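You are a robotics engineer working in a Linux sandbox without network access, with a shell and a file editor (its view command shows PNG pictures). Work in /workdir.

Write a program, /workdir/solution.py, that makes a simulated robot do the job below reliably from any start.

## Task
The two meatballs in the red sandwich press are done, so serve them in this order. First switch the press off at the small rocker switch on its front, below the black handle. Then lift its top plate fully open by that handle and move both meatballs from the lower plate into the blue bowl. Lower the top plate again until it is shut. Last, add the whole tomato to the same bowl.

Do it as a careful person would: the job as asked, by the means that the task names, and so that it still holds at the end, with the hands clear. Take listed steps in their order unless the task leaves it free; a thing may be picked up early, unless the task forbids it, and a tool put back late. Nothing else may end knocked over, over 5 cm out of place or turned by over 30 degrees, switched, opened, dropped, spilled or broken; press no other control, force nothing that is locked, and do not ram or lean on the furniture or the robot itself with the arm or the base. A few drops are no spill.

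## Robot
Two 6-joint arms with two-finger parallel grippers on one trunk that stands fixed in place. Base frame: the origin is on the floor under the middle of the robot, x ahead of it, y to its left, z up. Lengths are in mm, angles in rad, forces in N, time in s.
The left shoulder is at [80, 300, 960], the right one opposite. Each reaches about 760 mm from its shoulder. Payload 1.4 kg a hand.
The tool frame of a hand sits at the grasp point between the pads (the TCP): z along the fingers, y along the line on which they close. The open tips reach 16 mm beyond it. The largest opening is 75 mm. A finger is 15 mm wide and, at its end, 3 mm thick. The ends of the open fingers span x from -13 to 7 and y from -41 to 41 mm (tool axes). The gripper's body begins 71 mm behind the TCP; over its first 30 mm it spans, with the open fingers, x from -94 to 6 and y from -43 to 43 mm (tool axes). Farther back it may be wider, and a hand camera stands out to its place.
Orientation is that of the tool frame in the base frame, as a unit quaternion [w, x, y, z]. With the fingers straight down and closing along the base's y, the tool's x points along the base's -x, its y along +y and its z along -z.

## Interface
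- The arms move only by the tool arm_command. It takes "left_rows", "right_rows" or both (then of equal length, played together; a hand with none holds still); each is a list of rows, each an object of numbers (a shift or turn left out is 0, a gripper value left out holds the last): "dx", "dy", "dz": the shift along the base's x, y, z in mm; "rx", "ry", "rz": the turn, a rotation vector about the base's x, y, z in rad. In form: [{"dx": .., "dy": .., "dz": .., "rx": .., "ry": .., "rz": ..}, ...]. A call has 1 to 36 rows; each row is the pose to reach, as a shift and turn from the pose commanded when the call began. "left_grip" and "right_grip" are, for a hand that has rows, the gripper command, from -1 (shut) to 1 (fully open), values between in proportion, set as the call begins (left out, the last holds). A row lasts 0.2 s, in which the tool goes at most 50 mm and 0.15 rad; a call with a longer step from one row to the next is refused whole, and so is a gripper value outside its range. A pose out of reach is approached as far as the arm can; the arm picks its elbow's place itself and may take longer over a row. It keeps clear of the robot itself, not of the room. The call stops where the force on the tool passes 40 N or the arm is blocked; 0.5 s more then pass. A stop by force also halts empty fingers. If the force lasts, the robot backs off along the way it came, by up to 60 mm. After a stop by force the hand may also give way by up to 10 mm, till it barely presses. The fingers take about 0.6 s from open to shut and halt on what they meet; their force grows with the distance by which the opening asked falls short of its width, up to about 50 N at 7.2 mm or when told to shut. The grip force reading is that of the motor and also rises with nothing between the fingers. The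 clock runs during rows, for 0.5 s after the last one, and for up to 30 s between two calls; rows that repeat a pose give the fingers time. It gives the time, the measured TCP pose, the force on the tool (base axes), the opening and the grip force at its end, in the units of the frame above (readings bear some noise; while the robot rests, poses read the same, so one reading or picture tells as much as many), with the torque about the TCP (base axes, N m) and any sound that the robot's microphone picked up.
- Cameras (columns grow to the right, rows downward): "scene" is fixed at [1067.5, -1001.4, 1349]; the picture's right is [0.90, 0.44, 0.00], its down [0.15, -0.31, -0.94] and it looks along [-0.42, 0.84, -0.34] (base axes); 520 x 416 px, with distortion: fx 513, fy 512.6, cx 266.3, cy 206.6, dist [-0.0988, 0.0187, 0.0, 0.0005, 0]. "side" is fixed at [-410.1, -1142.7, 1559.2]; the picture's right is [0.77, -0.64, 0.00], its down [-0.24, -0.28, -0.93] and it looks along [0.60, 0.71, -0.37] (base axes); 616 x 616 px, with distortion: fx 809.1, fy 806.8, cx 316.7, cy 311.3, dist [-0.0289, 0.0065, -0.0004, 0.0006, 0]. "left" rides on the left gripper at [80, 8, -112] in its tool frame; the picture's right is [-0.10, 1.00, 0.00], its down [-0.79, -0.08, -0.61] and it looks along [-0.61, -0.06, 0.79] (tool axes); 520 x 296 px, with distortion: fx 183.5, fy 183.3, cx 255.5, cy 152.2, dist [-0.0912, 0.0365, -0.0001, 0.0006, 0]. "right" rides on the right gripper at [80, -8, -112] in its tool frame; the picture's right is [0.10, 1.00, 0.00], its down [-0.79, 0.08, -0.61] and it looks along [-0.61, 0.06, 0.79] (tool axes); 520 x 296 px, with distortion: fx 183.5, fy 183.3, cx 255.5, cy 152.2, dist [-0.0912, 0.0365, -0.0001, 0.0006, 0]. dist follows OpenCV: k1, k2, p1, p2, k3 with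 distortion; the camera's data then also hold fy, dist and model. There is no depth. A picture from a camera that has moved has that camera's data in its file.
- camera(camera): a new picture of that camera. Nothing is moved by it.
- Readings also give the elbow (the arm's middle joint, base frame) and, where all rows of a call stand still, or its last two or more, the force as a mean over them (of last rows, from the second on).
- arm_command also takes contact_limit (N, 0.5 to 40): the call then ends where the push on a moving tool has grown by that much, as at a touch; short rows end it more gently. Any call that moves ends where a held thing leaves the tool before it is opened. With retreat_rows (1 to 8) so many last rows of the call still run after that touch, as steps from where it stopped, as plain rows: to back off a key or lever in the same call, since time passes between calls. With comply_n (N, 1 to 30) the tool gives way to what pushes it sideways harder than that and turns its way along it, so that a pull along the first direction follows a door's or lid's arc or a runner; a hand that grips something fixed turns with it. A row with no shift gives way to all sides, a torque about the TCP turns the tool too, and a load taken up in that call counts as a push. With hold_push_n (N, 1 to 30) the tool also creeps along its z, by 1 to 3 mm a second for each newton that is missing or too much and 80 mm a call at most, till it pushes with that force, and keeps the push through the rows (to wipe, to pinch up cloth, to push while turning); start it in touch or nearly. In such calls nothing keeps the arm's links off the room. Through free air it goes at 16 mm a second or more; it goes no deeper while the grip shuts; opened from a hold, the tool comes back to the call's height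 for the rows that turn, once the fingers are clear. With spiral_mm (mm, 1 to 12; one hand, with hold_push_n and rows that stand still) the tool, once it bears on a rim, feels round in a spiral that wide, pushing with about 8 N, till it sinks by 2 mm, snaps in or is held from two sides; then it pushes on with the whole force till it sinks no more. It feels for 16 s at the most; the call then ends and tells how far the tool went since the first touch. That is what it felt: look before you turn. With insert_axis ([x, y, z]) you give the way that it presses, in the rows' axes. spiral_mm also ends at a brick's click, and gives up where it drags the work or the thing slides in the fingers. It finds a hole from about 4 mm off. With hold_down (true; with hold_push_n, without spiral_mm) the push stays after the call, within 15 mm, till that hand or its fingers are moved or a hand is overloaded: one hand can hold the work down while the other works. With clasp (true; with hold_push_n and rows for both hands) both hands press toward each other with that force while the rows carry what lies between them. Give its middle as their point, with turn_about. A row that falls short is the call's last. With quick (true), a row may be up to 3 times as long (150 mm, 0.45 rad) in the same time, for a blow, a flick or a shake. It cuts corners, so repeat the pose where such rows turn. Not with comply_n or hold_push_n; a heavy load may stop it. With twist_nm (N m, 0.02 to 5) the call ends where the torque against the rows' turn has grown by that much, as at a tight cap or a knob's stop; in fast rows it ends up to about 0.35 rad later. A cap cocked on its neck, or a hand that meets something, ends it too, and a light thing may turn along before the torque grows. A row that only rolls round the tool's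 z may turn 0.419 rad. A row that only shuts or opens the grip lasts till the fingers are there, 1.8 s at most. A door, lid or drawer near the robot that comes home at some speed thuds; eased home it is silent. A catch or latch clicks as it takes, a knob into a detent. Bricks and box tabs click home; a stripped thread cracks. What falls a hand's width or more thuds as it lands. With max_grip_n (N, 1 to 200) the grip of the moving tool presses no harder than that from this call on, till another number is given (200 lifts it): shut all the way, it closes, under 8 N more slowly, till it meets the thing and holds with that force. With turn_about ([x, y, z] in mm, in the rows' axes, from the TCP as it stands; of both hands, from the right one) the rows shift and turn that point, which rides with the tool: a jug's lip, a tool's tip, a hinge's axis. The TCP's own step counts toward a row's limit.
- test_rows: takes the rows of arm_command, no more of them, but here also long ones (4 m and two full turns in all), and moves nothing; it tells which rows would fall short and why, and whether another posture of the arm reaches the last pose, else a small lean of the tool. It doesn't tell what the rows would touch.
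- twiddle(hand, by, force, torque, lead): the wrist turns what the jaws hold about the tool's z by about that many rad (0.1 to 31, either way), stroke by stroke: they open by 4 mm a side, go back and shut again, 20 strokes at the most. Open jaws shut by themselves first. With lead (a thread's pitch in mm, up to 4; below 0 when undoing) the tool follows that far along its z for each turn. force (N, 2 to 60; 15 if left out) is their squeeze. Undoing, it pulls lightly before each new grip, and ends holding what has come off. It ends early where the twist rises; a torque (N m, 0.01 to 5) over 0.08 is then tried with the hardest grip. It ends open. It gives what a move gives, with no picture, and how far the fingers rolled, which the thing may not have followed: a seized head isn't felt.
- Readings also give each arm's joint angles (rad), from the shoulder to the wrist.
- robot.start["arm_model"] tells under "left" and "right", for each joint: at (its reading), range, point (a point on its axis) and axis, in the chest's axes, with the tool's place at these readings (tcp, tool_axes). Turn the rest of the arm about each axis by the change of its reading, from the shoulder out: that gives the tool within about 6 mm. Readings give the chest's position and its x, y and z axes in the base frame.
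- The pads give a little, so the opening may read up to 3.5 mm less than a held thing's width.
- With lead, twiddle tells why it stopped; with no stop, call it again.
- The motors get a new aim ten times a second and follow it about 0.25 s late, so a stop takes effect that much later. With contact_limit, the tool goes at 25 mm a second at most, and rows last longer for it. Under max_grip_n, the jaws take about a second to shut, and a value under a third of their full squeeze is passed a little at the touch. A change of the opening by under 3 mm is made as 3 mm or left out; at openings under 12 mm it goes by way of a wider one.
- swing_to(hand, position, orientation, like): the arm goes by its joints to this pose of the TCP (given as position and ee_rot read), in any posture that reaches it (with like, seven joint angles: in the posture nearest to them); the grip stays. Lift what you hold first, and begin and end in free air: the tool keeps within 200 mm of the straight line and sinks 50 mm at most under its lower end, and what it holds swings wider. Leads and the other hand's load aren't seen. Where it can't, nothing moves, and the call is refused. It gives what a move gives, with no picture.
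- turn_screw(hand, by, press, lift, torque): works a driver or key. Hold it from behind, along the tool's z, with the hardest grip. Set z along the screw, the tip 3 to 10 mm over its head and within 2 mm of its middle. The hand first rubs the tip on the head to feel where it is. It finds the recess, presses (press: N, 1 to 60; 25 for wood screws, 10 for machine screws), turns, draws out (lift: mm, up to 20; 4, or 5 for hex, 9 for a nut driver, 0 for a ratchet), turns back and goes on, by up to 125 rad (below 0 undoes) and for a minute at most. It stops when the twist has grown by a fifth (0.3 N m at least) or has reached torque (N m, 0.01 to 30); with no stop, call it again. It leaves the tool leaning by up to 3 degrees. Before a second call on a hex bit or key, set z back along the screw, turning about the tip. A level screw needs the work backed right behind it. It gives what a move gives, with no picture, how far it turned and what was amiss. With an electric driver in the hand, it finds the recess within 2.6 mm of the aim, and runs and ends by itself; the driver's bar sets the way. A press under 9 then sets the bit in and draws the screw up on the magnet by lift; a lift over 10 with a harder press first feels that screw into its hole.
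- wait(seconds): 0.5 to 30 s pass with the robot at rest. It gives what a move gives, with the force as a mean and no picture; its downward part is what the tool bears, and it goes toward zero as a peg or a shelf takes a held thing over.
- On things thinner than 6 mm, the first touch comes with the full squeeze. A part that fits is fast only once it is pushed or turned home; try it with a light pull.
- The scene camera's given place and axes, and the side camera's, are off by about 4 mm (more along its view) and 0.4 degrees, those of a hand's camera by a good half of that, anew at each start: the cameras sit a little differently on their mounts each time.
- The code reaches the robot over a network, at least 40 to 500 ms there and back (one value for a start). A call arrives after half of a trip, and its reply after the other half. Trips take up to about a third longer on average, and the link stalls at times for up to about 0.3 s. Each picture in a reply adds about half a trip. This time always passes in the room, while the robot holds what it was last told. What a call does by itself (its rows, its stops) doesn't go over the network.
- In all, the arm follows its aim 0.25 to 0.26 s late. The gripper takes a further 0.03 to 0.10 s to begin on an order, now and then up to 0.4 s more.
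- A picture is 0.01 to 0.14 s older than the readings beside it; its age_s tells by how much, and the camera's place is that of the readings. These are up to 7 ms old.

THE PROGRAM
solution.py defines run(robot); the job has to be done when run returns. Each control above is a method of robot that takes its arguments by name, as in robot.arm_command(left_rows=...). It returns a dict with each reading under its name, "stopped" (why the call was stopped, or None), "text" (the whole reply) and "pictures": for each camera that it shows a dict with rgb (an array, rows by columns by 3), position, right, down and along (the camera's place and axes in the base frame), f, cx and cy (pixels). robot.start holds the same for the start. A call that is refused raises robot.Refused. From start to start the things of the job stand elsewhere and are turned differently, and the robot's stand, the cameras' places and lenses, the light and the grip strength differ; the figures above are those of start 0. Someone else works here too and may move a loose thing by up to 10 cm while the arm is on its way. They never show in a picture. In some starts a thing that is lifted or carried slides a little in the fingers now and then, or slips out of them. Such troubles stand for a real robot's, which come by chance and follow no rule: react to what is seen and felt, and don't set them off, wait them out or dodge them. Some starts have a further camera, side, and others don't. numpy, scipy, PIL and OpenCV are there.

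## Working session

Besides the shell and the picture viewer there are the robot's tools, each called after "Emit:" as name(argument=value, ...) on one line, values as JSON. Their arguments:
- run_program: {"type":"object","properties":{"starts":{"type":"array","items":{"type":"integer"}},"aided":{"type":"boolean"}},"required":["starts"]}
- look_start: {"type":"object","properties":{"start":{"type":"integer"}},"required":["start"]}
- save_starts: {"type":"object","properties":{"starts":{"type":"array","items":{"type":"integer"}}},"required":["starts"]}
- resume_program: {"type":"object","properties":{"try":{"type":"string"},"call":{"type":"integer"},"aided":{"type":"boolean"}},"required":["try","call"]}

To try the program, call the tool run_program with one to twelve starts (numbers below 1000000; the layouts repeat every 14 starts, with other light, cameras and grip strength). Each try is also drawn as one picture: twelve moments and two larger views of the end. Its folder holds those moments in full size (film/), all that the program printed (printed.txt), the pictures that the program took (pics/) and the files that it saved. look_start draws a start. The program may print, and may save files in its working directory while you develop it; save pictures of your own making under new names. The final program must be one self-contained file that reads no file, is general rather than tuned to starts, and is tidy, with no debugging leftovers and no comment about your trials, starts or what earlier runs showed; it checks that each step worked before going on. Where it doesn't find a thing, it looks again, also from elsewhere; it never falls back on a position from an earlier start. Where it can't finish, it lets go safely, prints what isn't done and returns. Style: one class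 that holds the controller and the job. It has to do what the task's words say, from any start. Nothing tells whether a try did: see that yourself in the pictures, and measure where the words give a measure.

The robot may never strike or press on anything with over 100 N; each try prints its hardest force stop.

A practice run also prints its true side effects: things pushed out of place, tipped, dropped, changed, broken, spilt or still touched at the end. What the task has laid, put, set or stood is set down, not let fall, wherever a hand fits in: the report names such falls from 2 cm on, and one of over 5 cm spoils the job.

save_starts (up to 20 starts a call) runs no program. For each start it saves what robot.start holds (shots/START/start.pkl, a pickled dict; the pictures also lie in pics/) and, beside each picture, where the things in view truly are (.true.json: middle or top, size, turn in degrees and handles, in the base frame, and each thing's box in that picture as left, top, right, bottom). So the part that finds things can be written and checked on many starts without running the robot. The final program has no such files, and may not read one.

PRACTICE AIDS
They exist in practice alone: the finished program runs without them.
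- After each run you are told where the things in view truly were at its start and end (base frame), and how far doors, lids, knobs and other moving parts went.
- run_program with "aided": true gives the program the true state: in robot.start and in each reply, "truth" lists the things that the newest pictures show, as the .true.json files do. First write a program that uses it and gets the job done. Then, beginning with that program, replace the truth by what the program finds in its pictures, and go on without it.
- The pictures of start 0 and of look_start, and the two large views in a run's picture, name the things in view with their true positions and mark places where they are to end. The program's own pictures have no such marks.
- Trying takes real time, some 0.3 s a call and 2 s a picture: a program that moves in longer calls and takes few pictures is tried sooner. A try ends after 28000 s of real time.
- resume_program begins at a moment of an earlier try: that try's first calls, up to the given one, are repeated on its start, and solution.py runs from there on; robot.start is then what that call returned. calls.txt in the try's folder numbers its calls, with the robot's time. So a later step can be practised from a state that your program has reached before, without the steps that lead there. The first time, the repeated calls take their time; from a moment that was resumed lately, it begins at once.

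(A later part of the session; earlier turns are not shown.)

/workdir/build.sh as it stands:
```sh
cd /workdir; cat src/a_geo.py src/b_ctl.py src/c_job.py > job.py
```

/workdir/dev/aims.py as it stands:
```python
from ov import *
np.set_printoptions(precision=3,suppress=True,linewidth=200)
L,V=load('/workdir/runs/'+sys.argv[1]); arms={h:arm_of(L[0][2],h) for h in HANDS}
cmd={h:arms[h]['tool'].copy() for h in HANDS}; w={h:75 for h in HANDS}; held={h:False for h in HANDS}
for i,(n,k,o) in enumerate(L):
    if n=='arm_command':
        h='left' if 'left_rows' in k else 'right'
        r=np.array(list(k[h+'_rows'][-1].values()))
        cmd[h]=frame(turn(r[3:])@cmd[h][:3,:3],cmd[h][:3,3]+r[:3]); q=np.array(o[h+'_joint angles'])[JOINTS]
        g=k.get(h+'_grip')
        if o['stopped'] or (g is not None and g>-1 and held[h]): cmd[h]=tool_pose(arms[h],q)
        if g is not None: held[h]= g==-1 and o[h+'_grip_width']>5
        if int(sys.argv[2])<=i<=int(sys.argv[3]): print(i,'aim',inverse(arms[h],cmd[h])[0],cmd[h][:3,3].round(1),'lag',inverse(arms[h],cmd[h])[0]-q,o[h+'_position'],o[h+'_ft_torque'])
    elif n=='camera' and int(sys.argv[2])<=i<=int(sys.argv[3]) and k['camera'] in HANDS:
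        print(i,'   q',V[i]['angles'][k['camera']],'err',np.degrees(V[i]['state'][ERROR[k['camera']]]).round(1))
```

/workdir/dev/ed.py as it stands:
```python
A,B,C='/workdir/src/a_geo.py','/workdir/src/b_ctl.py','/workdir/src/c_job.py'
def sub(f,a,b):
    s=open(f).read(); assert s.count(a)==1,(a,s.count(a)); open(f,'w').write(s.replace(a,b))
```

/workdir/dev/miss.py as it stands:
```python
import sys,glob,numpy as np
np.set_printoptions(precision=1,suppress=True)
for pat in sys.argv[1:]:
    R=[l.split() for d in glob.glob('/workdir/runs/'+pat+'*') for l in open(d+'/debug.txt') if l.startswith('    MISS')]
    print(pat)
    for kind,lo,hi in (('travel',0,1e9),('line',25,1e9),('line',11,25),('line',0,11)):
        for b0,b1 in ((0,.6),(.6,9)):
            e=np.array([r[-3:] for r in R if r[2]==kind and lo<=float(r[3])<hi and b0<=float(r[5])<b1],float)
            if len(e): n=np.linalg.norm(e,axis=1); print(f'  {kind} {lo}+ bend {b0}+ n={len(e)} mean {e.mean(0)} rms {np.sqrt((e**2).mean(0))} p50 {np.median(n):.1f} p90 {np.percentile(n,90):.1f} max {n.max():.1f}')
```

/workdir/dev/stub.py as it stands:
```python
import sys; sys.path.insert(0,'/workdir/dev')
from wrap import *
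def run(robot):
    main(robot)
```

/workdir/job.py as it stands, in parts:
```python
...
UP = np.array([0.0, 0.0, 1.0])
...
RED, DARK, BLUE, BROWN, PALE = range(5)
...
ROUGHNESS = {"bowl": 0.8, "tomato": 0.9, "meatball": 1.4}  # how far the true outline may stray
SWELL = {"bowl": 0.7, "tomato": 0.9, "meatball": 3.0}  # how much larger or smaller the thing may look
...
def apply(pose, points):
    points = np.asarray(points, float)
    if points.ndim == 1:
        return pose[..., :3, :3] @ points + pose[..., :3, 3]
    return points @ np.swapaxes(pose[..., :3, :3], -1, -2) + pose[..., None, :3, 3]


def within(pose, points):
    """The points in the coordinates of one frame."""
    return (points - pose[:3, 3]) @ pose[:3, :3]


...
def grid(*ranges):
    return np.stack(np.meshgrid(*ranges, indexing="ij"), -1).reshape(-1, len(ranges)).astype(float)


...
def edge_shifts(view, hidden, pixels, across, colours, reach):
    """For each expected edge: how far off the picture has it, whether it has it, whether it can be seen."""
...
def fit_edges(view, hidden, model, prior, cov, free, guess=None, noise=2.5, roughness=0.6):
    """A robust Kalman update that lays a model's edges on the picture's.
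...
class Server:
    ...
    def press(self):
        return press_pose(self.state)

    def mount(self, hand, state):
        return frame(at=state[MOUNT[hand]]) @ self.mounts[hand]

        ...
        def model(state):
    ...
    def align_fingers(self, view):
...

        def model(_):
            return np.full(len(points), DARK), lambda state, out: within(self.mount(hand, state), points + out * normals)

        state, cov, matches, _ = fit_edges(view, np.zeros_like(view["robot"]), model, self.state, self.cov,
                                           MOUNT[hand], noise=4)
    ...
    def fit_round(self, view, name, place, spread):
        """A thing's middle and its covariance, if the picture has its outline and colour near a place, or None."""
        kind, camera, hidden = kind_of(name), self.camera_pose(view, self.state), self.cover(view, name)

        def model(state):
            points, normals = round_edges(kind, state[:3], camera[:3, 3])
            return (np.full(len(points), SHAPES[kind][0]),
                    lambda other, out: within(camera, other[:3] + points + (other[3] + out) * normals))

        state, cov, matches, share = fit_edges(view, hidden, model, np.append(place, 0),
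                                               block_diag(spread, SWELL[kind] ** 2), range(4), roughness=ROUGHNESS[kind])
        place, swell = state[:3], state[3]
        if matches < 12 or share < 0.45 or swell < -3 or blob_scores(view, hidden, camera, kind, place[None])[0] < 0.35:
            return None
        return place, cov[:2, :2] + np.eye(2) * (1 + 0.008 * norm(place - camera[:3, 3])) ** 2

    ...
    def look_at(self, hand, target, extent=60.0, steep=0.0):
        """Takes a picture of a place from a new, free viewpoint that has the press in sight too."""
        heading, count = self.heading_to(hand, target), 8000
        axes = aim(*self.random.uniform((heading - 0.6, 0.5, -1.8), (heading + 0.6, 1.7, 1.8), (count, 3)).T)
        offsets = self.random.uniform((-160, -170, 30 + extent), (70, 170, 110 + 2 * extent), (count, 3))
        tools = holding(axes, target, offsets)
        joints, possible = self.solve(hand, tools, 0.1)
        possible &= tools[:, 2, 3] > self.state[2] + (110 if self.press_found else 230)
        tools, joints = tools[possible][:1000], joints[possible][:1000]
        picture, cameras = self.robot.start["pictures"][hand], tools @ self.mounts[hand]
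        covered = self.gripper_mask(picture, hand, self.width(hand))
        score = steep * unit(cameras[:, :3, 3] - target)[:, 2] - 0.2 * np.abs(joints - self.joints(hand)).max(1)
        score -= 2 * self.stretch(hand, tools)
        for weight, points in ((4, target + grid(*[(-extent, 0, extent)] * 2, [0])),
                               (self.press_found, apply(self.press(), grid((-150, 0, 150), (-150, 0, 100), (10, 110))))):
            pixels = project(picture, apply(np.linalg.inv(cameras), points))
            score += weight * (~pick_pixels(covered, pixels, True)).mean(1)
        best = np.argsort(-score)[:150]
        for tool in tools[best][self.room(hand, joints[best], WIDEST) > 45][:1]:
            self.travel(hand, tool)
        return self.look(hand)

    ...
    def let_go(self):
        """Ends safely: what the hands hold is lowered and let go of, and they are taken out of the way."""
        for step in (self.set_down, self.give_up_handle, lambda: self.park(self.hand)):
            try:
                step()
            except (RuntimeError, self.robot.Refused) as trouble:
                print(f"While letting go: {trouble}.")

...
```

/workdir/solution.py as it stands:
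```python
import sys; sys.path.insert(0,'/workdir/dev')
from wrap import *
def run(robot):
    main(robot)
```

```bash
cd /workdir; cp dev/stub.py solution.py; cp -r src src_v6; awk 'length>120{print FILENAME":"FNR": "length": "$0}' src/*.py; python3 - <<'E'
import ast,re,collections
s=open('/workdir/job.py').read(); t=ast.parse(s)
names=collections.Counter(re.findall(r'\w+',s))
for n in ast.walk(t):
    if isinstance(n,(ast.FunctionDef,)) and names[n.name]<2: print('unused fn',n.name)
for n in t.body:
    if isinstance(n,ast.Assign):
        for x in ast.walk(n.targets[0]):
            if isinstance(x,ast.Name) and names[x.id]<2: print('unused const',x.id)
for f in ast.walk(t):
    if isinstance(f,ast.FunctionDef):
        st={x.id for x in ast.walk(f) if isinstance(x,ast.Name) and isinstance(x.ctx,ast.Store)}|{a.arg for a in f.args.args}
        ld={x.id for x in ast.walk(f) if isinstance(x,ast.Name) and isinstance(x.ctx,ast.Load)}
        if st-ld-{'_','self'}: print(f.name,st-ld-{'_','self'})
E
```

```text
src/a_geo.py:475: 123:         shift, found, seen = edge_shifts(view, hidden, pixels, across, colours, np.rint(max(reach, 2.5 * np.median(blur))))
src/b_ctl.py:134: 121:             return np.full(len(points), DARK), lambda state, out: within(self.mount(hand, state), points + out * normals)
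src/b_ctl.py:164: 123:             origins = (middle - 80 * UP + along_sight[:, None] + grid(*[np.arange(-105, 106, 15)] * 2, [0])).reshape(-1, 3)
src/b_ctl.py:208: 121:                                                block_diag(spread, SWELL[kind] ** 2), range(4), roughness=ROUGHNESS[kind])
src/b_ctl.py:518: 121:                                (self.press_found, apply(self.press(), grid((-150, 0, 150), (-150, 0, 100), (10, 110))))):
unused fn run
unused fn __init__
```

```bash
cd /workdir/dev; python3 - <<'E'
from ed import *
sub(A,'''        shift, found, seen = edge_shifts(view, hidden, pixels, across, colours, np.rint(max(reach, 2.5 * np.median(blur))))
''','''        span = np.rint(max(reach, 2.5 * np.median(blur)))
        shift, found, seen = edge_shifts(view, hidden, pixels, across, colours, span)
''')
sub(B,'''        def model(_):
            return np.full(len(points), DARK), lambda state, out: within(self.mount(hand, state), points + out * normals)
''','''        def model(_):
            return (np.full(len(points), DARK),
                    lambda state, out: within(self.mount(hand, state), points + out * normals))
''')
sub(B,'''            origins = (middle - 80 * UP + along_sight[:, None] + grid(*[np.arange(-105, 106, 15)] * 2, [0])).reshape(-1, 3)
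''','''            around = grid(*[np.arange(-105, 106, 15)] * 2, [0])
            origins = (middle - 80 * UP + along_sight[:, None] + around).reshape(-1, 3)
''')
sub(B,'''        state, cov, matches, share = fit_edges(view, hidden, model, np.append(place, 0),
                                               block_diag(spread, SWELL[kind] ** 2), range(4), roughness=ROUGHNESS[kind])
''','''        prior, cov = np.append(place, 0), block_diag(spread, SWELL[kind] ** 2)
        state, cov, matches, share = fit_edges(view, hidden, model, prior, cov, range(4), roughness=ROUGHNESS[kind])
''')
sub(B,'''        for weight, points in ((4, target + grid(*[(-extent, 0, extent)] * 2, [0])),
                               (self.press_found, apply(self.press(), grid((-150, 0, 150), (-150, 0, 100), (10, 110))))):
''','''        press = apply(self.press(), grid((-150, 0, 150), (-150, 0, 100), (10, 110)))
        for weight, points in ((4, target + grid(*[(-extent, 0, extent)] * 2, [0])), (self.press_found, press)):
''')
sub(C,'''            except (RuntimeError, self.robot.Refused) as trouble:
                print(f"While''','''            except Exception as trouble:
                print(f"While''')
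sub(C,'''            except (RuntimeError, self.robot.Refused) as trouble:
                self.let_go()''','''            except Exception as trouble:  # whatever the trouble, the hands must end empty and clear
                self.let_go()''')
E
sh ../build.sh; awk 'length>120' ../job.py; python3 -c "import sys; sys.path.insert(0,'..'); import job"; cat ../solution.py
```

```text
import sys; sys.path.insert(0,'/workdir/dev')
from wrap import *
def run(robot):
    main(robot)
```

Emit:
run_program(starts=[47,48,49,50,51,52,53,54,55,56,57,59], aided=true)

```text
start 47: the program ran to its end; ended at 300 s after 213 calls; force stops 0; side effects: none; picture: runs/031_start47/film.png
truly, at the start (base frame, mm): sandwich press switch middle [530.0, 2.0, 767.0], turned to 7.0 degrees (shut -7.0, open 7.0); sandwich press plate middle [564.0, 160.0, 853.0], turned to 8.2 degrees (shut 0.0, open 100.0); meatball middle [571.0, 51.0, 815.0], turned 142.0 degrees; blue rice bowl middle [597.0, -164.0, 768.0], turned 101.0 degrees; meatball middle [514.0, 158.0, 815.0], turned 55.0 degrees; tomato middle [424.0, -104.0, 766.0], turned -14.0 degrees; sandwich press middle [579.0, 171.0, 774.0], turned -55.0 degrees; sandwich press cord middle [707.0, 331.0, 775.0]; sandwich press plug middle [800.0, 350.0, 754.0], turned -90.0 degrees
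truly, at the end (base frame, mm): sandwich press switch middle [530.0, 2.0, 768.0], turned to -7.0 degrees (shut -7.0, open 7.0); sandwich press plate middle [561.0, 157.0, 833.0], turned to -0.0 degrees (shut 0.0, open 100.0); meatball middle [609.0, -171.0, 761.0], turned 115.0 degrees; blue rice bowl middle [592.0, -168.0, 768.0], turned 98.0 degrees; meatball middle [577.0, -172.0, 761.0], turned 38.0 degrees; tomato middle [598.0, -153.0, 799.0], turned -28.0 degrees; sandwich press middle [579.0, 171.0, 774.0], turned -55.0 degrees; sandwich press cord middle [707.0, 331.0, 775.0]
truly, parts that move: sandwich press switch turns from -7 (shut) to 7 (open) degrees: 7 at the start, -7 to 7 on the way, -7 at the end; sandwich press plate turns from 0 (shut) to 100 (open) degrees: 8.2 at the start, -0 to 100 on the way, -0 at the end
    confirm tomato right @press [ 282.9 -179.8   65.8] err [ 6.6 -9.5  6.8] r+0.3 19 0.61
[213] t=300.1 right n=13 p=[ 353.  -419.5  994. ] F=[ 4.2 -1.5  2.6] w=71.7 f=0.1 
The meatballs and the tomato are in the bowl; the press is off and shut.
 calls 214

start 48: the program ran to its end; ended at 305 s after 208 calls; force stops 0; side effects: none; picture: runs/031_start48/film.png
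truly, at the start (base frame, mm): sandwich press switch middle [530.0, -48.0, 767.0], turned to 7.0 degrees (shut -7.0, open 7.0); sandwich press plate middle [564.0, 110.0, 852.0], turned to 7.8 degrees (shut 0.0, open 100.0); meatball middle [560.0, 13.0, 815.0], turned -151.0 degrees; blue rice bowl middle [641.0, -169.0, 768.0], turned 133.0 degrees; meatball middle [470.0, 155.0, 815.0], turned 131.0 degrees; tomato middle [497.0, -248.0, 766.0], turned 7.0 degrees; sandwich press middle [579.0, 121.0, 774.0], turned -55.0 degrees; sandwich press cord middle [707.0, 281.0, 775.0]; sandwich press plug middle [800.0, 300.0, 754.0], turned -90.0 degrees
truly, at the end (base frame, mm): sandwich press switch middle [530.0, -48.0, 768.0], turned to -7.0 degrees (shut -7.0, open 7.0); sandwich press plate middle [561.0, 108.0, 833.0], turned to -0.0 degrees (shut 0.0, open 100.0); meatball middle [624.0, -168.0, 762.0], turned 177.0 degrees; blue rice bowl middle [644.0, -170.0, 768.0], turned 130.0 degrees; meatball middle [655.0, -184.0, 761.0], turned 44.0 degrees; tomato middle [656.0, -159.0, 796.0], turned 27.0 degrees; sandwich press middle [580.0, 121.0, 774.0], turned -55.0 degrees; sandwich press cord middle [707.0, 281.0, 775.0]
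truly, parts that move: sandwich press switch turns from -7 (shut) to 7 (open) degrees: 7 at the start, -7 to 7 on the way, -7 at the end; sandwich press plate turns from 0 (shut) to 100 (open) degrees: 7.8 at the start, -0 to 100 on the way, -0 at the end
    spot tomato right @press [ 275.7 -101.2   59.6] err [ 2.8 -2.9  3.6] r+0.1 24 0.92
[208] t=304.6 right n=22 p=[ 347.7 -412.4  988.4] F=[ 3.5 -0.7  2. ] w=71.3 f=0.1 
The meatballs and the tomato are in the bowl; the press is off and shut.
 calls 209

start 49: the program ran to its end; ended at 336 s after 205 calls; force stops 0; side effects: none; picture: runs/031_start49/film.png
truly, at the start (base frame, mm): sandwich press switch middle [580.0, -48.0, 767.0], turned to 7.0 degrees (shut -7.0, open 7.0); sandwich press plate middle [614.0, 110.0, 852.0], turned to 7.9 degrees (shut 0.0, open 100.0); meatball middle [582.0, 28.0, 815.0], turned 28.0 degrees; blue rice bowl middle [735.0, -181.0, 768.0], turned -106.0 degrees; meatball middle [523.0, 156.0, 815.0], turned 37.0 degrees; tomato middle [547.0, -218.0, 766.0], turned -4.0 degrees; sandwich press middle [629.0, 121.0, 774.0], turned -55.0 degrees; sandwich press cord middle [757.0, 281.0, 775.0]
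truly, at the end (base frame, mm): sandwich press switch middle [581.0, -48.0, 768.0], turned to -7.0 degrees (shut -7.0, open 7.0); sandwich press plate middle [610.0, 107.0, 833.0], turned to -0.0 degrees (shut 0.0, open 100.0); meatball middle [730.0, -194.0, 759.0], turned -114.0 degrees; blue rice bowl middle [733.0, -177.0, 768.0], turned -102.0 degrees; meatball middle [724.0, -162.0, 761.0], turned 44.0 degrees; tomato middle [747.0, -172.0, 795.0], turned -20.0 degrees
truly, parts that move: sandwich press switch turns from -7 (shut) to 7 (open) degrees: 7 at the start, -7 to 7 on the way, -7 at the end; sandwich press plate turns from 0 (shut) to 100 (open) degrees: 7.9 at the start, -0 to 100 on the way, -0 at the end
    confirm tomato right @press [310.9 -80.8  67.3] err [ 3.2 -9.4 12.3] r-0.2 24 0.89
[205] t=335.4 right n=24 p=[ 361.6 -408.7 1000.1] F=[ 4.5 -1.1  3. ] w=70.6 f=0.0 
The meatballs and the tomato are in the bowl; the press is off and shut.
 calls 206

start 50: the program ran to its end; ended at 359 s after 203 calls; force stops 0; side effects: none; picture: runs/031_start50/film.png
truly, at the start (base frame, mm): sandwich press switch middle [580.0, 2.0, 767.0], turned to 7.0 degrees (shut -7.0, open 7.0); sandwich press plate middle [614.0, 160.0, 852.0], turned to 8.0 degrees (shut 0.0, open 100.0); meatball middle [619.0, 38.0, 815.0], turned -40.0 degrees; blue rice bowl middle [753.0, -168.0, 768.0], turned 130.0 degrees; meatball middle [537.0, 191.0, 815.0], turned -160.0 degrees; tomato middle [552.0, -96.0, 766.0], turned 95.0 degrees; sandwich press middle [629.0, 171.0, 774.0], turned -55.0 degrees; sandwich press cord middle [757.0, 331.0, 775.0]
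truly, at the end (base frame, mm): sandwich press switch middle [580.0, 2.0, 768.0], turned to -7.0 degrees (shut -7.0, open 7.0); sandwich press plate middle [611.0, 157.0, 833.0], turned to -0.0 degrees (shut 0.0, open 100.0); meatball middle [775.0, -170.0, 760.0], turned -68.0 degrees; blue rice bowl middle [760.0, -168.0, 768.0], turned 125.0 degrees; meatball middle [742.0, -167.0, 761.0], turned 147.0 degrees; tomato middle [764.0, -172.0, 806.0], turned 81.0 degrees; sandwich press middle [629.0, 171.0, 774.0], turned -55.0 degrees
truly, parts that move: sandwich press switch turns from -7 (shut) to 7 (open) degrees: 7 at the start, -7 to 7 on the way, -7 at the end; sandwich press plate turns from 0 (shut) to 100 (open) degrees: 8 at the start, -0 to 100 on the way, -0 at the end
    confirm tomato right @press [357.9 -81.7  63.5] err [-0.5  4.4 -2.5] r+0.3 26 0.96
[203] t=359.2 right n=24 p=[ 356.4 -413.7 1001.3] F=[ 4.1 -0.5  1.3] w=70.6 f=0.1 
The meatballs and the tomato are in the bowl; the press is off and shut.
 calls 204

start 51: the program ran to its end; ended at 334 s after 203 calls; force stops 0; side effects: meatball was let fall 3 cm into its place; picture: runs/031_start51/film.png
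truly, at the start (base frame, mm): sandwich press switch middle [580.0, -48.0, 767.0], turned to 7.0 degrees (shut -7.0, open 7.0); sandwich press plate middle [614.0, 110.0, 853.0], turned to 8.5 degrees (shut 0.0, open 100.0); meatball middle [582.0, 94.0, 815.0], turned -128.0 degrees; blue rice bowl middle [752.0, -162.0, 768.0], turned 81.0 degrees; meatball middle [497.0, 152.0, 815.0], turned -90.0 degrees; tomato middle [581.0, -199.0, 766.0], turned 29.0 degrees; sandwich press middle [629.0, 121.0, 774.0], turned -55.0 degrees; sandwich press cord middle [757.0, 281.0, 775.0]
truly, at the end (base frame, mm): sandwich press switch middle [580.0, -48.0, 768.0], turned to -7.0 degrees (shut -7.0, open 7.0); sandwich press plate middle [611.0, 107.0, 833.0], turned to -0.0 degrees (shut 0.0, open 100.0); meatball middle [771.0, -164.0, 761.0], turned -145.0 degrees; blue rice bowl middle [752.0, -162.0, 768.0], turned 82.0 degrees; meatball middle [736.0, -165.0, 760.0], turned -86.0 degrees; tomato middle [756.0, -170.0, 804.0], turned 26.0 degrees
truly, parts that move: sandwich press switch turns from -7 (shut) to 7 (open) degrees: 7 at the start, -7 to 7 on the way, -7 at the end; sandwich press plate turns from 0 (shut) to 100 (open) degrees: 8.5 at the start, -0 to 100 on the way, -0 at the end
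    confirm tomato right @press [308.7 -58.3  60.4] err [-2.   5.4 -3.6] r+0.1 22 0.85
[203] t=334.1 right n=24 p=[ 351.7 -414.1  996.8] F=[ 6.5 -0.9  2.6] w=70.0 f=0.1 
The meatballs and the tomato are in the bowl; the press is off and shut.
 calls 204

start 52: the program ran to its end; ended at 328 s after 201 calls; force stops 0; side effects: none; picture: runs/031_start52/film.png
truly, at the start (base frame, mm): sandwich press switch middle [530.0, 2.0, 767.0], turned to 7.0 degrees (shut -7.0, open 7.0); sandwich press plate middle [564.0, 159.0, 850.0], turned to 7.0 degrees (shut 0.0, open 100.0); meatball middle [542.0, 57.0, 815.0], turned -13.0 degrees; blue rice bowl middle [673.0, -156.0, 768.0], turned 155.0 degrees; meatball middle [493.0, 139.0, 815.0], turned 107.0 degrees; tomato middle [546.0, -168.0, 766.0], turned -169.0 degrees; sandwich press middle [579.0, 171.0, 774.0], turned -55.0 degrees; sandwich press cord middle [707.0, 331.0, 775.0]; sandwich press plug middle [800.0, 350.0, 754.0], turned -90.0 degrees
truly, at the end (base frame, mm): sandwich press switch middle [530.0, 2.0, 768.0], turned to -7.0 degrees (shut -7.0, open 7.0); sandwich press plate middle [561.0, 157.0, 833.0], turned to -0.0 degrees (shut 0.0, open 100.0); meatball middle [689.0, -153.0, 761.0], turned -12.0 degrees; blue rice bowl middle [672.0, -158.0, 768.0], turned 154.0 degrees; meatball middle [655.0, -163.0, 759.0], turned 83.0 degrees; tomato middle [676.0, -174.0, 798.0], turned -180.0 degrees; sandwich press middle [580.0, 171.0, 774.0], turned -55.0 degrees; sandwich press cord middle [707.0, 331.0, 775.0]
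truly, parts that move: sandwich press switch turns from -7 (shut) to 7 (open) degrees: 7 at the start, -7 to 7 on the way, -7 at the end; sandwich press plate turns from 0 (shut) to 100 (open) degrees: 7 at the start, -0 to 100 on the way, -0 at the end
    spot tomato right @press [ 338.6 -118.8   60.8] err [0.9 0.4 2.8] r+0.2 32 0.94
[201] t=328.1 right n=23 p=[ 355.9 -410.   997.8] F=[ 0.5 -1.  -1.1] w=72.8 f=0.1 
The meatballs and the tomato are in the bowl; the press is off and shut.
 calls 202

start 53: the program ran to its end; ended at 388 s after 240 calls; force stops 0; side effects: none; picture: runs/031_start53/film.png
truly, at the start (base frame, mm): sandwich press switch middle [580.0, -48.0, 767.0], turned to 7.0 degrees (shut -7.0, open 7.0); sandwich press plate middle [614.0, 110.0, 853.0], turned to 8.4 degrees (shut 0.0, open 100.0); meatball middle [627.0, 2.0, 815.0], turned -92.0 degrees; blue rice bowl middle [670.0, -226.0, 768.0], turned -70.0 degrees; meatball middle [606.0, 57.0, 815.0], turned 29.0 degrees; tomato middle [486.0, -134.0, 766.0], turned 160.0 degrees; sandwich press middle [629.0, 121.0, 774.0], turned -55.0 degrees; sandwich press cord middle [757.0, 281.0, 775.0]
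truly, at the end (base frame, mm): sandwich press switch middle [580.0, -48.0, 768.0], turned to -7.0 degrees (shut -7.0, open 7.0); sandwich press plate middle [611.0, 107.0, 833.0], turned to -0.0 degrees (shut 0.0, open 100.0); meatball middle [653.0, -217.0, 761.0], turned -72.0 degrees; blue rice bowl middle [670.0, -226.0, 768.0], turned -71.0 degrees; meatball middle [686.0, -234.0, 761.0], turned -60.0 degrees; tomato middle [673.0, -223.0, 802.0], turned 141.0 degrees
truly, parts that move: sandwich press switch turns from -7 (shut) to 7 (open) degrees: 7 at the start, -7 to 7 on the way, -7 at the end; sandwich press plate turns from 0 (shut) to 100 (open) degrees: 8.4 at the start, -0 to 100 on the way, -0 at the end
    confirm tomato right @press [ 308.6 -165.3   64.8] err [ 1.6 -4.1  2.8] r+0.1 31 1.00
[240] t=387.5 right n=12 p=[ 351.6 -407.3  990.6] F=[ 3.4 -1.7  2.2] w=72.5 f=0.0 
The meatballs and the tomato are in the bowl; the press is off and shut.
 calls 241

start 54: the program ran to its end; ended at 382 s after 197 calls; force stops 0; side effects: none; picture: runs/031_start54/film.png
truly, at the start (base frame, mm): sandwich press switch middle [580.0, 2.0, 767.0], turned to 7.0 degrees (shut -7.0, open 7.0); sandwich press plate middle [614.0, 160.0, 853.0], turned to 8.3 degrees (shut 0.0, open 100.0); meatball middle [611.0, 79.0, 815.0], turned -119.0 degrees; blue rice bowl middle [766.0, -128.0, 768.0], turned 16.0 degrees; meatball middle [563.0, 164.0, 815.0], turned 39.0 degrees; tomato middle [524.0, -116.0, 766.0], turned -89.0 degrees; sandwich press middle [629.0, 171.0, 774.0], turned -55.0 degrees; sandwich press cord middle [757.0, 331.0, 775.0]
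truly, at the end (base frame, mm): sandwich press switch middle [580.0, 2.0, 768.0], turned to -7.0 degrees (shut -7.0, open 7.0); sandwich press plate middle [611.0, 157.0, 833.0], turned to -0.0 degrees (shut 0.0, open 100.0); meatball middle [782.0, -127.0, 761.0], turned -128.0 degrees; blue rice bowl middle [766.0, -129.0, 768.0], turned 14.0 degrees; meatball middle [750.0, -134.0, 761.0], turned -12.0 degrees; tomato middle [782.0, -128.0, 804.0], turned -102.0 degrees; sandwich press middle [629.0, 171.0, 774.0], turned -55.0 degrees
truly, parts that move: sandwich press switch turns from -7 (shut) to 7 (open) degrees: 7 at the start, -7 to 7 on the way, -7 at the end; sandwich press plate turns from 0 (shut) to 100 (open) degrees: 8.3 at the start, -0 to 100 on the way, -0 at the end
    spot tomato right @press [332.6 -47.   63.3] err [-0.1 -0.9 -0.7] r+0.1 33 0.97
[197] t=381.8 right n=25 p=[ 357.3 -416.7 1001.9] F=[ 6.3 -1.1  3.3] w=71.4 f=0.1 
The meatballs and the tomato are in the bowl; the press is off and shut.
 calls 198

start 55: the program ran to its end; ended at 344 s after 236 calls; force stops 0; side effects: meatball was let fall 3 cm into its place; meatball was let fall 3 cm into its place; picture: runs/031_start55/film.png
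truly, at the start (base frame, mm): sandwich press switch middle [580.0, -48.0, 767.0], turned to 7.0 degrees (shut -7.0, open 7.0); sandwich press plate middle [614.0, 110.0, 853.0], turned to 8.2 degrees (shut 0.0, open 100.0); meatball middle [593.0, 10.0, 815.0], turned 132.0 degrees; blue rice bowl middle [775.0, -200.0, 768.0], turned 178.0 degrees; meatball middle [563.0, 109.0, 815.0], turned 43.0 degrees; tomato middle [504.0, -192.0, 766.0], turned 62.0 degrees; sandwich press middle [629.0, 121.0, 774.0], turned -55.0 degrees; sandwich press cord middle [757.0, 281.0, 775.0]
truly, at the end (base frame, mm): sandwich press switch middle [580.0, -48.0, 768.0], turned to -7.0 degrees (shut -7.0, open 7.0); sandwich press plate middle [611.0, 107.0, 833.0], turned to -0.0 degrees (shut 0.0, open 100.0); meatball middle [757.0, -200.0, 759.0], turned 115.0 degrees; blue rice bowl middle [775.0, -200.0, 768.0], turned 179.0 degrees; meatball middle [789.0, -212.0, 760.0], turned 8.0 degrees; tomato middle [786.0, -188.0, 796.0], turned 80.0 degrees
truly, parts that move: sandwich press switch turns from -7 (shut) to 7 (open) degrees: 7 at the start, -7 to 7 on the way, -7 at the end; sandwich press plate turns from 0 (shut) to 100 (open) degrees: 8.2 at the start, -0 to 100 on the way, -0 at the end
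    spot tomato right @press [344.7 -49.7  57.8] err [ 2.1 -0.2  1.8] r+0.2 30 0.97
[236] t=343.5 right n=22 p=[ 353.4 -412.3  997.1] F=[ 3.2 -0.5  1. ] w=70.0 f=0.0 
The meatballs and the tomato are in the bowl; the press is off and shut.
 calls 237

start 56: the program ran to its end; ended at 379 s after 207 calls; force stops 0; side effects: meatball was let fall 3 cm into its place; picture: runs/031_start56/film.png
truly, at the start (base frame, mm): sandwich press switch middle [580.0, 2.0, 767.0], turned to 7.0 degrees (shut -7.0, open 7.0); sandwich press plate middle [614.0, 160.0, 851.0], turned to 7.4 degrees (shut 0.0, open 100.0); meatball middle [617.0, 51.0, 815.0], turned 79.0 degrees; blue rice bowl middle [768.0, -121.0, 768.0], turned 94.0 degrees; meatball middle [562.0, 111.0, 815.0], turned -88.0 degrees; tomato middle [504.0, -86.0, 766.0], turned 19.0 degrees; sandwich press middle [629.0, 171.0, 774.0], turned -55.0 degrees; sandwich press cord middle [757.0, 331.0, 775.0]
truly, at the end (base frame, mm): sandwich press switch middle [580.0, 2.0, 768.0], turned to -7.0 degrees (shut -7.0, open 7.0); sandwich press plate middle [610.0, 157.0, 833.0], turned to -0.0 degrees (shut 0.0, open 100.0); meatball middle [786.0, -122.0, 762.0], turned 58.0 degrees; blue rice bowl middle [768.0, -121.0, 768.0], turned 93.0 degrees; meatball middle [752.0, -112.0, 760.0], turned -92.0 degrees; tomato middle [770.0, -124.0, 803.0], turned -21.0 degrees; sandwich press middle [629.0, 171.0, 774.0], turned -55.0 degrees
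truly, parts that move: sandwich press switch turns from -7 (shut) to 7 (open) degrees: 7 at the start, -7 to 7 on the way, -7 at the end; sandwich press plate turns from 0 (shut) to 100 (open) degrees: 7.4 at the start, -0 to 100 on the way, -0 at the end
    confirm tomato right @press [324.  -51.7  60.5] err [ 1.5  2.1 -2.5] r+0.9 36 1.00
[207] t=378.4 right n=23 p=[ 360.9 -414.2 1001.9] F=[ 3.7 -0.6  1.4] w=71.0 f=0.1 
The meatballs and the tomato are in the bowl; the press is off and shut.
 calls 208

start 57: the program ran to its end; ended at 338 s after 203 calls; force stops 0; side effects: meatball was let fall 3 cm into its place; meatball was let fall 3 cm into its place; picture: runs/031_start57/film.png
truly, at the start (base frame, mm): sandwich press switch middle [580.0, -48.0, 767.0], turned to 7.0 degrees (shut -7.0, open 7.0); sandwich press plate middle [614.0, 110.0, 854.0], turned to 8.6 degrees (shut 0.0, open 100.0); meatball middle [645.0, 6.0, 815.0], turned 73.0 degrees; blue rice bowl middle [779.0, -182.0, 768.0], turned -90.0 degrees; meatball middle [546.0, 136.0, 815.0], turned -87.0 degrees; tomato middle [526.0, -210.0, 766.0], turned -122.0 degrees; sandwich press middle [629.0, 121.0, 774.0], turned -55.0 degrees; sandwich press cord middle [757.0, 281.0, 775.0]
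truly, at the end (base frame, mm): sandwich press switch middle [580.0, -48.0, 768.0], turned to -7.0 degrees (shut -7.0, open 7.0); sandwich press plate middle [611.0, 107.0, 833.0], turned to -0.0 degrees (shut 0.0, open 100.0); meatball middle [796.0, -181.0, 760.0], turned 65.0 degrees; blue rice bowl middle [778.0, -181.0, 768.0], turned -87.0 degrees; meatball middle [762.0, -181.0, 759.0], turned -98.0 degrees; tomato middle [787.0, -178.0, 801.0], turned -117.0 degrees
truly, parts that move: sandwich press switch turns from -7 (shut) to 7 (open) degrees: 7 at the start, -7 to 7 on the way, -7 at the end; sandwich press plate turns from 0 (shut) to 100 (open) degrees: 8.6 at the start, -0 to 100 on the way, -0 at the end
    confirm tomato right @press [336.3 -43.2  64.7] err [ 0.8 -1.1  3.7] r+0.5 28 1.00
[203] t=337.6 right n=24 p=[ 353.1 -419.4  999. ] F=[ 3.2 -1.4  1.6] w=70.0 f=0.1 
The meatballs and the tomato are in the bowl; the press is off and shut.
 calls 204

start 59: the program ran to its end; ended at 243 s after 156 calls; force stops 0; side effects: none; picture: runs/031_start59/film.png
truly, at the start (base frame, mm): sandwich press switch middle [530.0, 2.0, 767.0], turned to 7.0 degrees (shut -7.0, open 7.0); sandwich press plate middle [564.0, 160.0, 853.0], turned to 8.2 degrees (shut 0.0, open 100.0); meatball middle [553.0, 104.0, 815.0], turned -58.0 degrees; blue rice bowl middle [617.0, -130.0, 768.0], turned -160.0 degrees; tomato middle [367.0, -199.0, 766.0], turned 144.0 degrees; sandwich press middle [579.0, 171.0, 774.0], turned -55.0 degrees; sandwich press cord middle [707.0, 331.0, 775.0]; sandwich press plug middle [800.0, 350.0, 754.0], turned -90.0 degrees
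truly, at the end (base frame, mm): sandwich press switch middle [530.0, 2.0, 768.0], turned to -7.0 degrees (shut -7.0, open 7.0); sandwich press plate middle [561.0, 157.0, 833.0], turned to -0.0 degrees (shut 0.0, open 100.0); meatball middle [603.0, -126.0, 761.0], turned -70.0 degrees; blue rice bowl middle [620.0, -128.0, 768.0], turned -160.0 degrees; meatball middle [637.0, -123.0, 761.0], turned 17.0 degrees; tomato middle [367.0, -199.0, 766.0], turned 144.0 degrees; sandwich press middle [580.0, 171.0, 774.0], turned -55.0 degrees; sandwich press cord middle [707.0, 331.0, 775.0]
truly, parts that move: sandwich press switch turns from -7 (shut) to 7 (open) degrees: 7 at the start, -7 to 7 on the way, -7 at the end; sandwich press plate turns from 0 (shut) to 100 (open) degrees: 8.2 at the start, -0 to 100 on the way, -0 at the end
Refused: row 1 steps farther than a row can; nothing moved
[155] t=242.9 left n=23 p=[355.3 422.2 988.3] F=[4.4 0.3 0.3] w=74.9 f=0.0 
Stopped: row 1 steps farther than a row can; nothing moved. Not done: add the tomato to the bowl; take the hand clear.
 calls 156
```

```bash
cd /workdir/dev; sed 's/ mount.*//; s/(true/(/' ../runs/031_start59/debug.txt | tail -62 | cut -c1-170; python3 aims.py 031_start59 146 155
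```

```text
    MISS left travel 259 bend 0.91 held 0 -2.5 -0.6 0.3
[133] look left [(107, 0.78)] lid=100.4 ( 100.0, sw -7.0) tool@press [-74.7 143.7 377.2] jump [ 0.6  0.1 -3.1] [-0.3  0.2 -0.3]
[134] t=206.8 left n=4 p=[ 673.6  330.6 1114.7] F=[-11.6   1.   -5.1] w=54.0 f=0.2 
    MISS left line 28 bend 0.81 held 0 0.8 -0.2 1.5
[135] look left [(86, 0.85)] lid=100.4 ( 100.0, sw -7.0) tool@press [-70.  171.4 370.9] jump [-0.6  0.1 -0.9] [-0.1 -0.   0.1]
[136] t=208.3 left n=3 p=[ 691.1  339.6 1106.4] F=[-8.5 -0.2 -2.2] w=54.0 f=0.1 
[137] t=209.7 left n=3 p=[ 691.6  339.5 1106.6] F=[-7.5  0.9 -2.5] w=30.0 f=0.2 
[138] t=211.7 left n=4 p=[ 691.9  339.8 1106.5] F=[-2.5 -0.6 -0.2] w=21.1 f=15.6 
[139] t=214.7 left n=12 p=[ 584.6  263.  1105.7] F=[ 5.8 -1.6  0.9] w=20.6 f=14.8 
[140] look scene [(122, 0.89)] lid=74.5 ( 74.5, sw -7.0) cpu 0.1
[141] t=218.3 left n=14 p=[ 468.4  181.6 1023.2] F=[-1.5  1.   0.3] w=20.2 f=11.2 
[142] look scene [(228, 0.93)] lid=42.6 ( 42.3, sw -7.0) cpu 0.1
[143] t=222.1 left n=14 p=[402.8 135.2 882.2] F=[ 4.7  1.4 -4.6] w=20.2 f=10.9 
[144] look scene [(239, 0.99)] lid=11.0 ( 11.1, sw -7.0) cpu 0.1
[145] t=224.7 left n=9 p=[395.8 130.  844. ] F=[ 2.1  2.7 -1.3] w=20.2 f=11.4 
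[146] look scene [(242, 1.0)] lid=3.5 ( 3.6, sw -7.0) cpu 0.1
[147] t=229.4 left n=19 p=[393.2 128.4 825. ] F=[0.2 1.4 6.5] w=20.2 f=11.4 
[148] look scene [(240, 1.0)] lid=-0.1 ( -0.0, sw -7.0) cpu 0.1
[149] t=231.0 left n=3 p=[391.  128.  819.9] F=[-0.2  0.6  2.5] w=54.2 f=0.0 
[150] t=233.2 left n=8 p=[336.1  91.3 820.6] F=[1.5 3.8 2.2] w=54.2 f=0.0 
[151] t=234.7 left n=3 p=[336.3  90.2 820.6] F=[ 0.  -0.4  0.7] w=74.9 f=0.1 
[152] look scene [(272, 1.0)] lid=-0.1 ( -0.0, sw -7.0) cpu 0.1
[153] t=237.1 left n=11 p=[326.4  86.9 827. ] F=[ 0.1 -0.3 -2.3] w=74.9 f=0.1 
    MISS left travel 219 bend 1.67 held 0 180.3 38.5 -93.5
[154] look left [(105, 0.64)] lid=-0.0 ( -0.0, sw -7.0) tool@press [ -76.5 -249.4   84. ] jump [-1.1  2.1 -2.2] [-0.2 -0.1  0.6]
Traceback (most recent call last):
  File "/workdir/job.py", line 1531, in serve
    step()
    ~~~~^^
  File "/workdir/job.py", line 1489, in serve_tomato
    self.work_with("right")
    ~~~~~~~~~~~~~~^^^^^^^^^
  File "/workdir/job.py", line 1011, in work_with
    self.park(self.hand)
    ~~~~~~~~~^^^^^^^^^^^
  File "/workdir/job.py", line 1005, in park
    self.travel(hand, frame(aim(yaw, 1.2, 0), shoulder + spin(UP, yaw) @ (290, 0, 30)))
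    ~~~~~~~~~~~^^^^^^^^^^^^^^^^^^^^^^^^^^^^^^^^^^^^^^^^^^^^^^^^^^^^^^^^^^^^^^^^^^^^^^^^
  File "/workdir/dev/wrap.py", line 49, in travel
    d=norm((tool-s.tool(hand))[:3,3]); r=super().travel(hand,tool,pace); s.target=(hand,tool,'travel',d) if r else None; return r
                                         ~~~~~~~~~~~~~~^^^^^^^^^^^^^^^^
  File "/workdir/job.py", line 999, in travel
    return possible and not self.follow(hand, self.route(hand, goal, self.width(hand)), pace)
                            ~~~~~~~~~~~^^^^^^^^^^^^^^^^^^^^^^^^^^^^^^^^^^^^^^^^^^^^^^^^^^^^^^
  File "/workdir/job.py", line 946, in follow
    if self.command(hand, part, **options):
       ~~~~~~~~~~~~^^^^^^^^^^^^^^^^^^^^^^^
  File "/workdir/dev/wrap.py", line 85, in command
    r=super().command(hand,aims,**k)
  File "/workdir/job.py", line 956, in command
    self.take_in(hand, self.robot.arm_command(**{f"{hand}_rows": rows}, **options))
                       ~~~~~~~~~~~~~~~~~~~~~~^^^^^^^^^^^^^^^^^^^^^^^^^^^^^^^^^^^^^
  File "/workdir/dev/wrap.py", line 20, in f
    o=getattr(s.r,name)(**k); LOG.append((name,k,o)); s.note(o)
Refused: row 1 steps farther than a row can; nothing moved
[155] t=242.9 left n=23 p=[355.3 422.2 988.3] F=[4.4 0.3 0.3] w=74.9 f=0.0 
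Stopped: row 1 steps farther than a row can; nothing moved. Not done: add the tomato to the bowl; take the hand clear.
147 aim [ 0.954  0.837  2.176 -0.539  2.952 -0.609] [387.1 129.1 815.7] lag [ 0.013  0.011  0.005  0.051 -0.01   0.058] [393.2, 128.4, 825.0] [-0.08, 0.22, -0.12]
149 aim [ 0.948  0.838  2.166 -0.572  2.962 -0.641] [391.1 127.5 820.1] lag [ 0. -0.  0.  0.  0.  0.] [391.0, 128.0, 819.9] [0.05, -0.03, 0.07]
150 aim [1.131 0.896 1.843 0.69  2.996 0.367] [336.9  92.4 825.5] lag [-0.003  0.011 -0.035  0.1    0.011  0.079] [336.1, 91.3, 820.6] [0.02, -0.01, -0.03]
151 aim [1.131 0.896 1.843 0.69  2.996 0.367] [336.9  92.4 825.5] lag [-0.005  0.011 -0.035  0.107  0.011  0.084] [336.3, 90.2, 820.6] [-0.01, 0.02, 0.02]
153 aim [1.627 0.137 2.026 1.089 2.422 0.996] [146.7  49.2 927. ] lag [ 0.461 -0.697  0.111  0.496 -0.536  0.685] [326.4, 86.9, 827.0] [0.0, -0.06, -0.02]
154    q [1.168 0.838 1.91  0.601 2.959 0.32 ] err [-0.2  0.2 -0.3  1.7 -1.7 -1.3]
155 aim [-1.413 -0.293  1.806  1.853  0.755 -0.699] [ 176.9  388.3 1090.8] lag [-1.045 -0.281 -0.006  0.9   -0.866 -0.718] [355.3, 422.2, 988.3] [0.07, -0.03, 0.12]
```

```bash
cd /workdir/dev; python3 summ.py 031 | grep -v "release meatball 2 rel bowl \[ *-[0-9][0-9][0-9]\|rel bowl \[ *-[0-9][0-9][0-9]" | cut -c1-130; python3 miss.py 031
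```

```text
== 031_start47 calls 214 side The meatballs and the tomato are in the bowl; the press is off and shut.
   [108] release meatball 1 rel bowl [4. 0.] h 22 pitch 69 hold [-2. -0.  6.] true [-0. -3.  5.]
   [146] release meatball 2 rel bowl [-19.  -1.] h 24 pitch 72 hold [ 3. -0.  8.] true [ 1. -1.  9.]
   [147] bowl moved [-5. -4.  0.] tilt 0
   [207] release tomato rel bowl [2. 2.] h 66 pitch 60 hold [-0.  0.  4.] true [-1. -1.  1.]
   [208] tomato moved [ 0.  9. -4.] tilt 26
   plans 3 3 switch 1 unaligned 0 bowl [ 592. -168.  768.]
== 031_start48 calls 209 side The meatballs and the tomato are in the bowl; the press is off and shut.
   [96] release meatball 2 rel bowl [1. 1.] h 27 pitch 58 hold [-3.  0.  5.] true [-1.  2. -1.]
   [133] bowl moved [ 3. -1.  0.] tilt 0
   [133] release meatball 2 rel bowl [ 24. -14.] h 51 pitch 37 hold [-0.  0.  9.] true [-2.  8.  1.]
   [201] release tomato rel bowl [5. 0.] h 67 pitch 56 hold [-5. -0. -1.] true [-6. -1. -3.]
   [202] tomato moved [ 1.  3. -5.] tilt 48
   plans 3 3 switch 1 unaligned 5 bowl [ 644. -170.  768.]
== 031_start49 calls 206 side The meatballs and the tomato are in the bowl; the press is off and shut.
   [93] release meatball 2 rel bowl [22.  4.] h 28 pitch 35 hold [ 4.  0. 12.] true [2. 2. 9.]
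   [129] release meatball 2 rel bowl [ 6. 22.] h 45 pitch 33 hold [ 1. -0.  6.] true [-3.  1.  6.]
   [130] bowl moved [-2.  4.  0.] tilt 0
   [199] release tomato rel bowl [7. 0.] h 67 pitch 38 hold [-9.  0. -2.] true [-8.  1. -1.]
   plans 3 3 switch 1 unaligned 0 bowl [ 733. -177.  768.]
== 031_start50 calls 204 side The meatballs and the tomato are in the bowl; the press is off and shut.
   [90] release meatball 2 rel bowl [20.  5.] h 39 pitch 30 hold [0. 0. 7.] true [-3. -2.  4.]
   [127] bowl moved [5. 1. 0.] tilt 0
   [131] release meatball 2 rel bowl [-6. -1.] h 45 pitch 34 hold [2. 0. 6.] true [2. 1. 4.]
   [197] release tomato rel bowl [12. -1.] h 68 pitch 28 hold [-5.  0.  4.] true [-5. -1.  2.]
   plans 3 3 switch 1 unaligned 0 bowl [ 758. -167.  768.]
== 031_start51 calls 204 side The meatballs and the tomato are in the bowl; the press is off and shut.
   [95] release meatball 2 rel bowl [13. -7.] h 55 pitch 26 hold [-0. -0.  7.] true [-4. -3.  6.]
   [135] release meatball 2 rel bowl [  1. -10.] h 51 pitch 32 hold [-4.  0.  6.] true [-3. -4.  3.]
   [183] tomato moved [ 0. -4.  0.] tilt 0
   [197] release tomato rel bowl [ 6. -4.] h 67 pitch 28 hold [-3. -0.  1.] true [-6. -2. -2.]
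   plans 3 3 switch 1 unaligned 1 bowl [ 752. -162.  768.]
== 031_start52 calls 202 side The meatballs and the tomato are in the bowl; the press is off and shut.
   [92] release meatball 2 rel bowl [2. 0.] h 23 pitch 51 hold [-4.  0.  5.] true [-3. -0.  4.]
   [133] release meatball 2 rel bowl [-10.  -6.] h 41 pitch 57 hold [-0. -0.  4.] true [-5. -1.  3.]
   [194] release tomato rel bowl [-3. -4.] h 65 pitch 53 hold [-5. -0.  4.] true [-5. -1. -1.]
   [195] tomato moved [ 4. -9. -3.] tilt 35
   plans 3 3 switch 1 unaligned 0 bowl [ 673. -156.  768.]
== 031_start53 calls 241 side The meatballs and the tomato are in the bowl; the press is off and shut.
   [137] release meatball 2 rel bowl [-3.  0.] h 26 pitch 55 hold [-0.  0.  3.] true [ 4.  2. -0.]
   [158] release meatball 2 rel bowl [-91. 263.] h 128 pitch 4 hold [-0. -0.  7.] true [-176. -263. -238.]
   [172] release meatball 2 rel bowl [ 20. -15.] h 39 pitch 31 hold [2. 0. 8.] true [-0.  4.  4.]
   [234] release tomato rel bowl [-1. -1.] h 64 pitch 55 hold [-2.  0.  3.] true [-3. -0.  1.]
   plans 3 3 switch 2 unaligned 4 bowl [ 670. -226.  768.]
== 031_start54 calls 198 side The meatballs and the tomato are in the bowl; the press is off and shut.
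   [88] release meatball 2 rel bowl [-3. -2.] h 45 pitch 29 hold [1. 0. 6.] true [ 1. -6.  6.]
   [125] release meatball 2 rel bowl [-8. -2.] h 52 pitch 33 hold [1. 0. 7.] true [-4. -0.  9.]
   [191] release tomato rel bowl [ 2. -1.] h 68 pitch 23 hold [-6.  0.  2.] true [-7.  0.  1.]
   plans 3 3 switch 1 unaligned 1 bowl [ 766. -128.  768.]
== 031_start55 calls 237 side The meatballs and the tomato are in the bowl; the press is off and shut.
   [130] release meatball 2 rel bowl [-4. -1.] h 51 pitch 29 hold [-3. -0.  4.] true [-2. -1. -1.]
   [167] release meatball 2 rel bowl [12. -8.] h 48 pitch 26 hold [ 0. -0.  7.] true [-1.  0.  8.]
   [230] release tomato rel bowl [3. 0.] h 67 pitch 24 hold [-5.  0.  3.] true [-5.  0. -1.]
   [231] tomato moved [ 8.  9. -9.] tilt 29
   plans 3 3 switch 2 unaligned 0 bowl [ 775. -200.  768.]
== 031_start56 calls 208 side The meatballs and the tomato are in the bowl; the press is off and shut.
   [96] release meatball 2 rel bowl [ 2. -2.] h 57 pitch 27 hold [-2.  0.  5.] true [-6. -1.  4.]
   [135] release meatball 2 rel bowl [-6. -3.] h 52 pitch 31 hold [0. 0. 6.] true [-1. -0.  3.]
   [201] release tomato rel bowl [8. 1.] h 69 pitch 24 hold [-8.  0.  2.] true [-11.  -2.   0.]
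   plans 3 3 switch 1 unaligned 0 bowl [ 768. -121.  768.]
== 031_start57 calls 204 side The meatballs and the tomato are in the bowl; the press is off and shut.
   [92] release meatball 2 rel bowl [3. 1.] h 51 pitch 28 hold [-3. -0.  6.] true [-5. -1.  5.]
   [134] release meatball 2 rel bowl [-1.  1.] h 52 pitch 26 hold [0. 0. 3.] true [-1.  1.  2.]
   [197] release tomato rel bowl [1. 1.] h 65 pitch 23 hold [-1.  0.  6.] true [-1. -0.  1.]
   plans 3 3 switch 1 unaligned 0 bowl [ 779. -182.  768.]
== 031_start59 calls 156 side Stopped: row 1 steps farther than a row can; nothing moved. Not done: add the tomato to the bowl; ta
   [86] release meatball 2 rel bowl [-2.  3.] h 24 pitch 63 hold [-1.  0.  8.] true [2. 3. 4.]
   [120] bowl moved [3. 1. 0.] tilt 0
   [122] release meatball 2 rel bowl [27.  5.] h 36 pitch 38 hold [ 1. -0.  5.] true [-4.  4.  9.]
   plans 2 2 switch 1 unaligned 0 bowl [ 620. -129.  768.]
031
  travel 0+ bend 0+ n=13 mean [ 2.1 -0.   5. ] rms [3.1 1.2 5.7] p50 5.6 p90 9.1 max 9.3
  travel 0+ bend 0.6+ n=281 mean [1.3 0.1 0.8] rms [12.2  2.8  7.2] p50 3.7 p90 7.2 max 206.7
  line 25+ bend 0+ n=6 mean [ 0.4 -0.  -0.1] rms [2.2 2.2 4.8] p50 3.9 p90 8.6 max 10.6
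  line 25+ bend 0.6+ n=162 mean [-0.6 -0.5 -1.8] rms [2.1 1.8 5.5] p50 2.8 p90 11.6 max 18.4
  line 11+ bend 0+ n=38 mean [0.3 0.4 1.2] rms [1.1 1.1 2.3] p50 1.7 p90 4.7 max 6.6
  line 11+ bend 0.6+ n=82 mean [0.  0.2 0.2] rms [1.7 1.1 1.7] p50 1.6 p90 4.3 max 7.1
  line 0+ bend 0+ n=24 mean [1.3 0.5 1.4] rms [1.9 1.  2.4] p50 2.3 p90 5.4 max 6.7
  line 0+ bend 0.6+ n=13 mean [0.9 0.4 1. ] rms [2.3 1.  3.1] p50 4.2 p90 5.8 max 6.0
```

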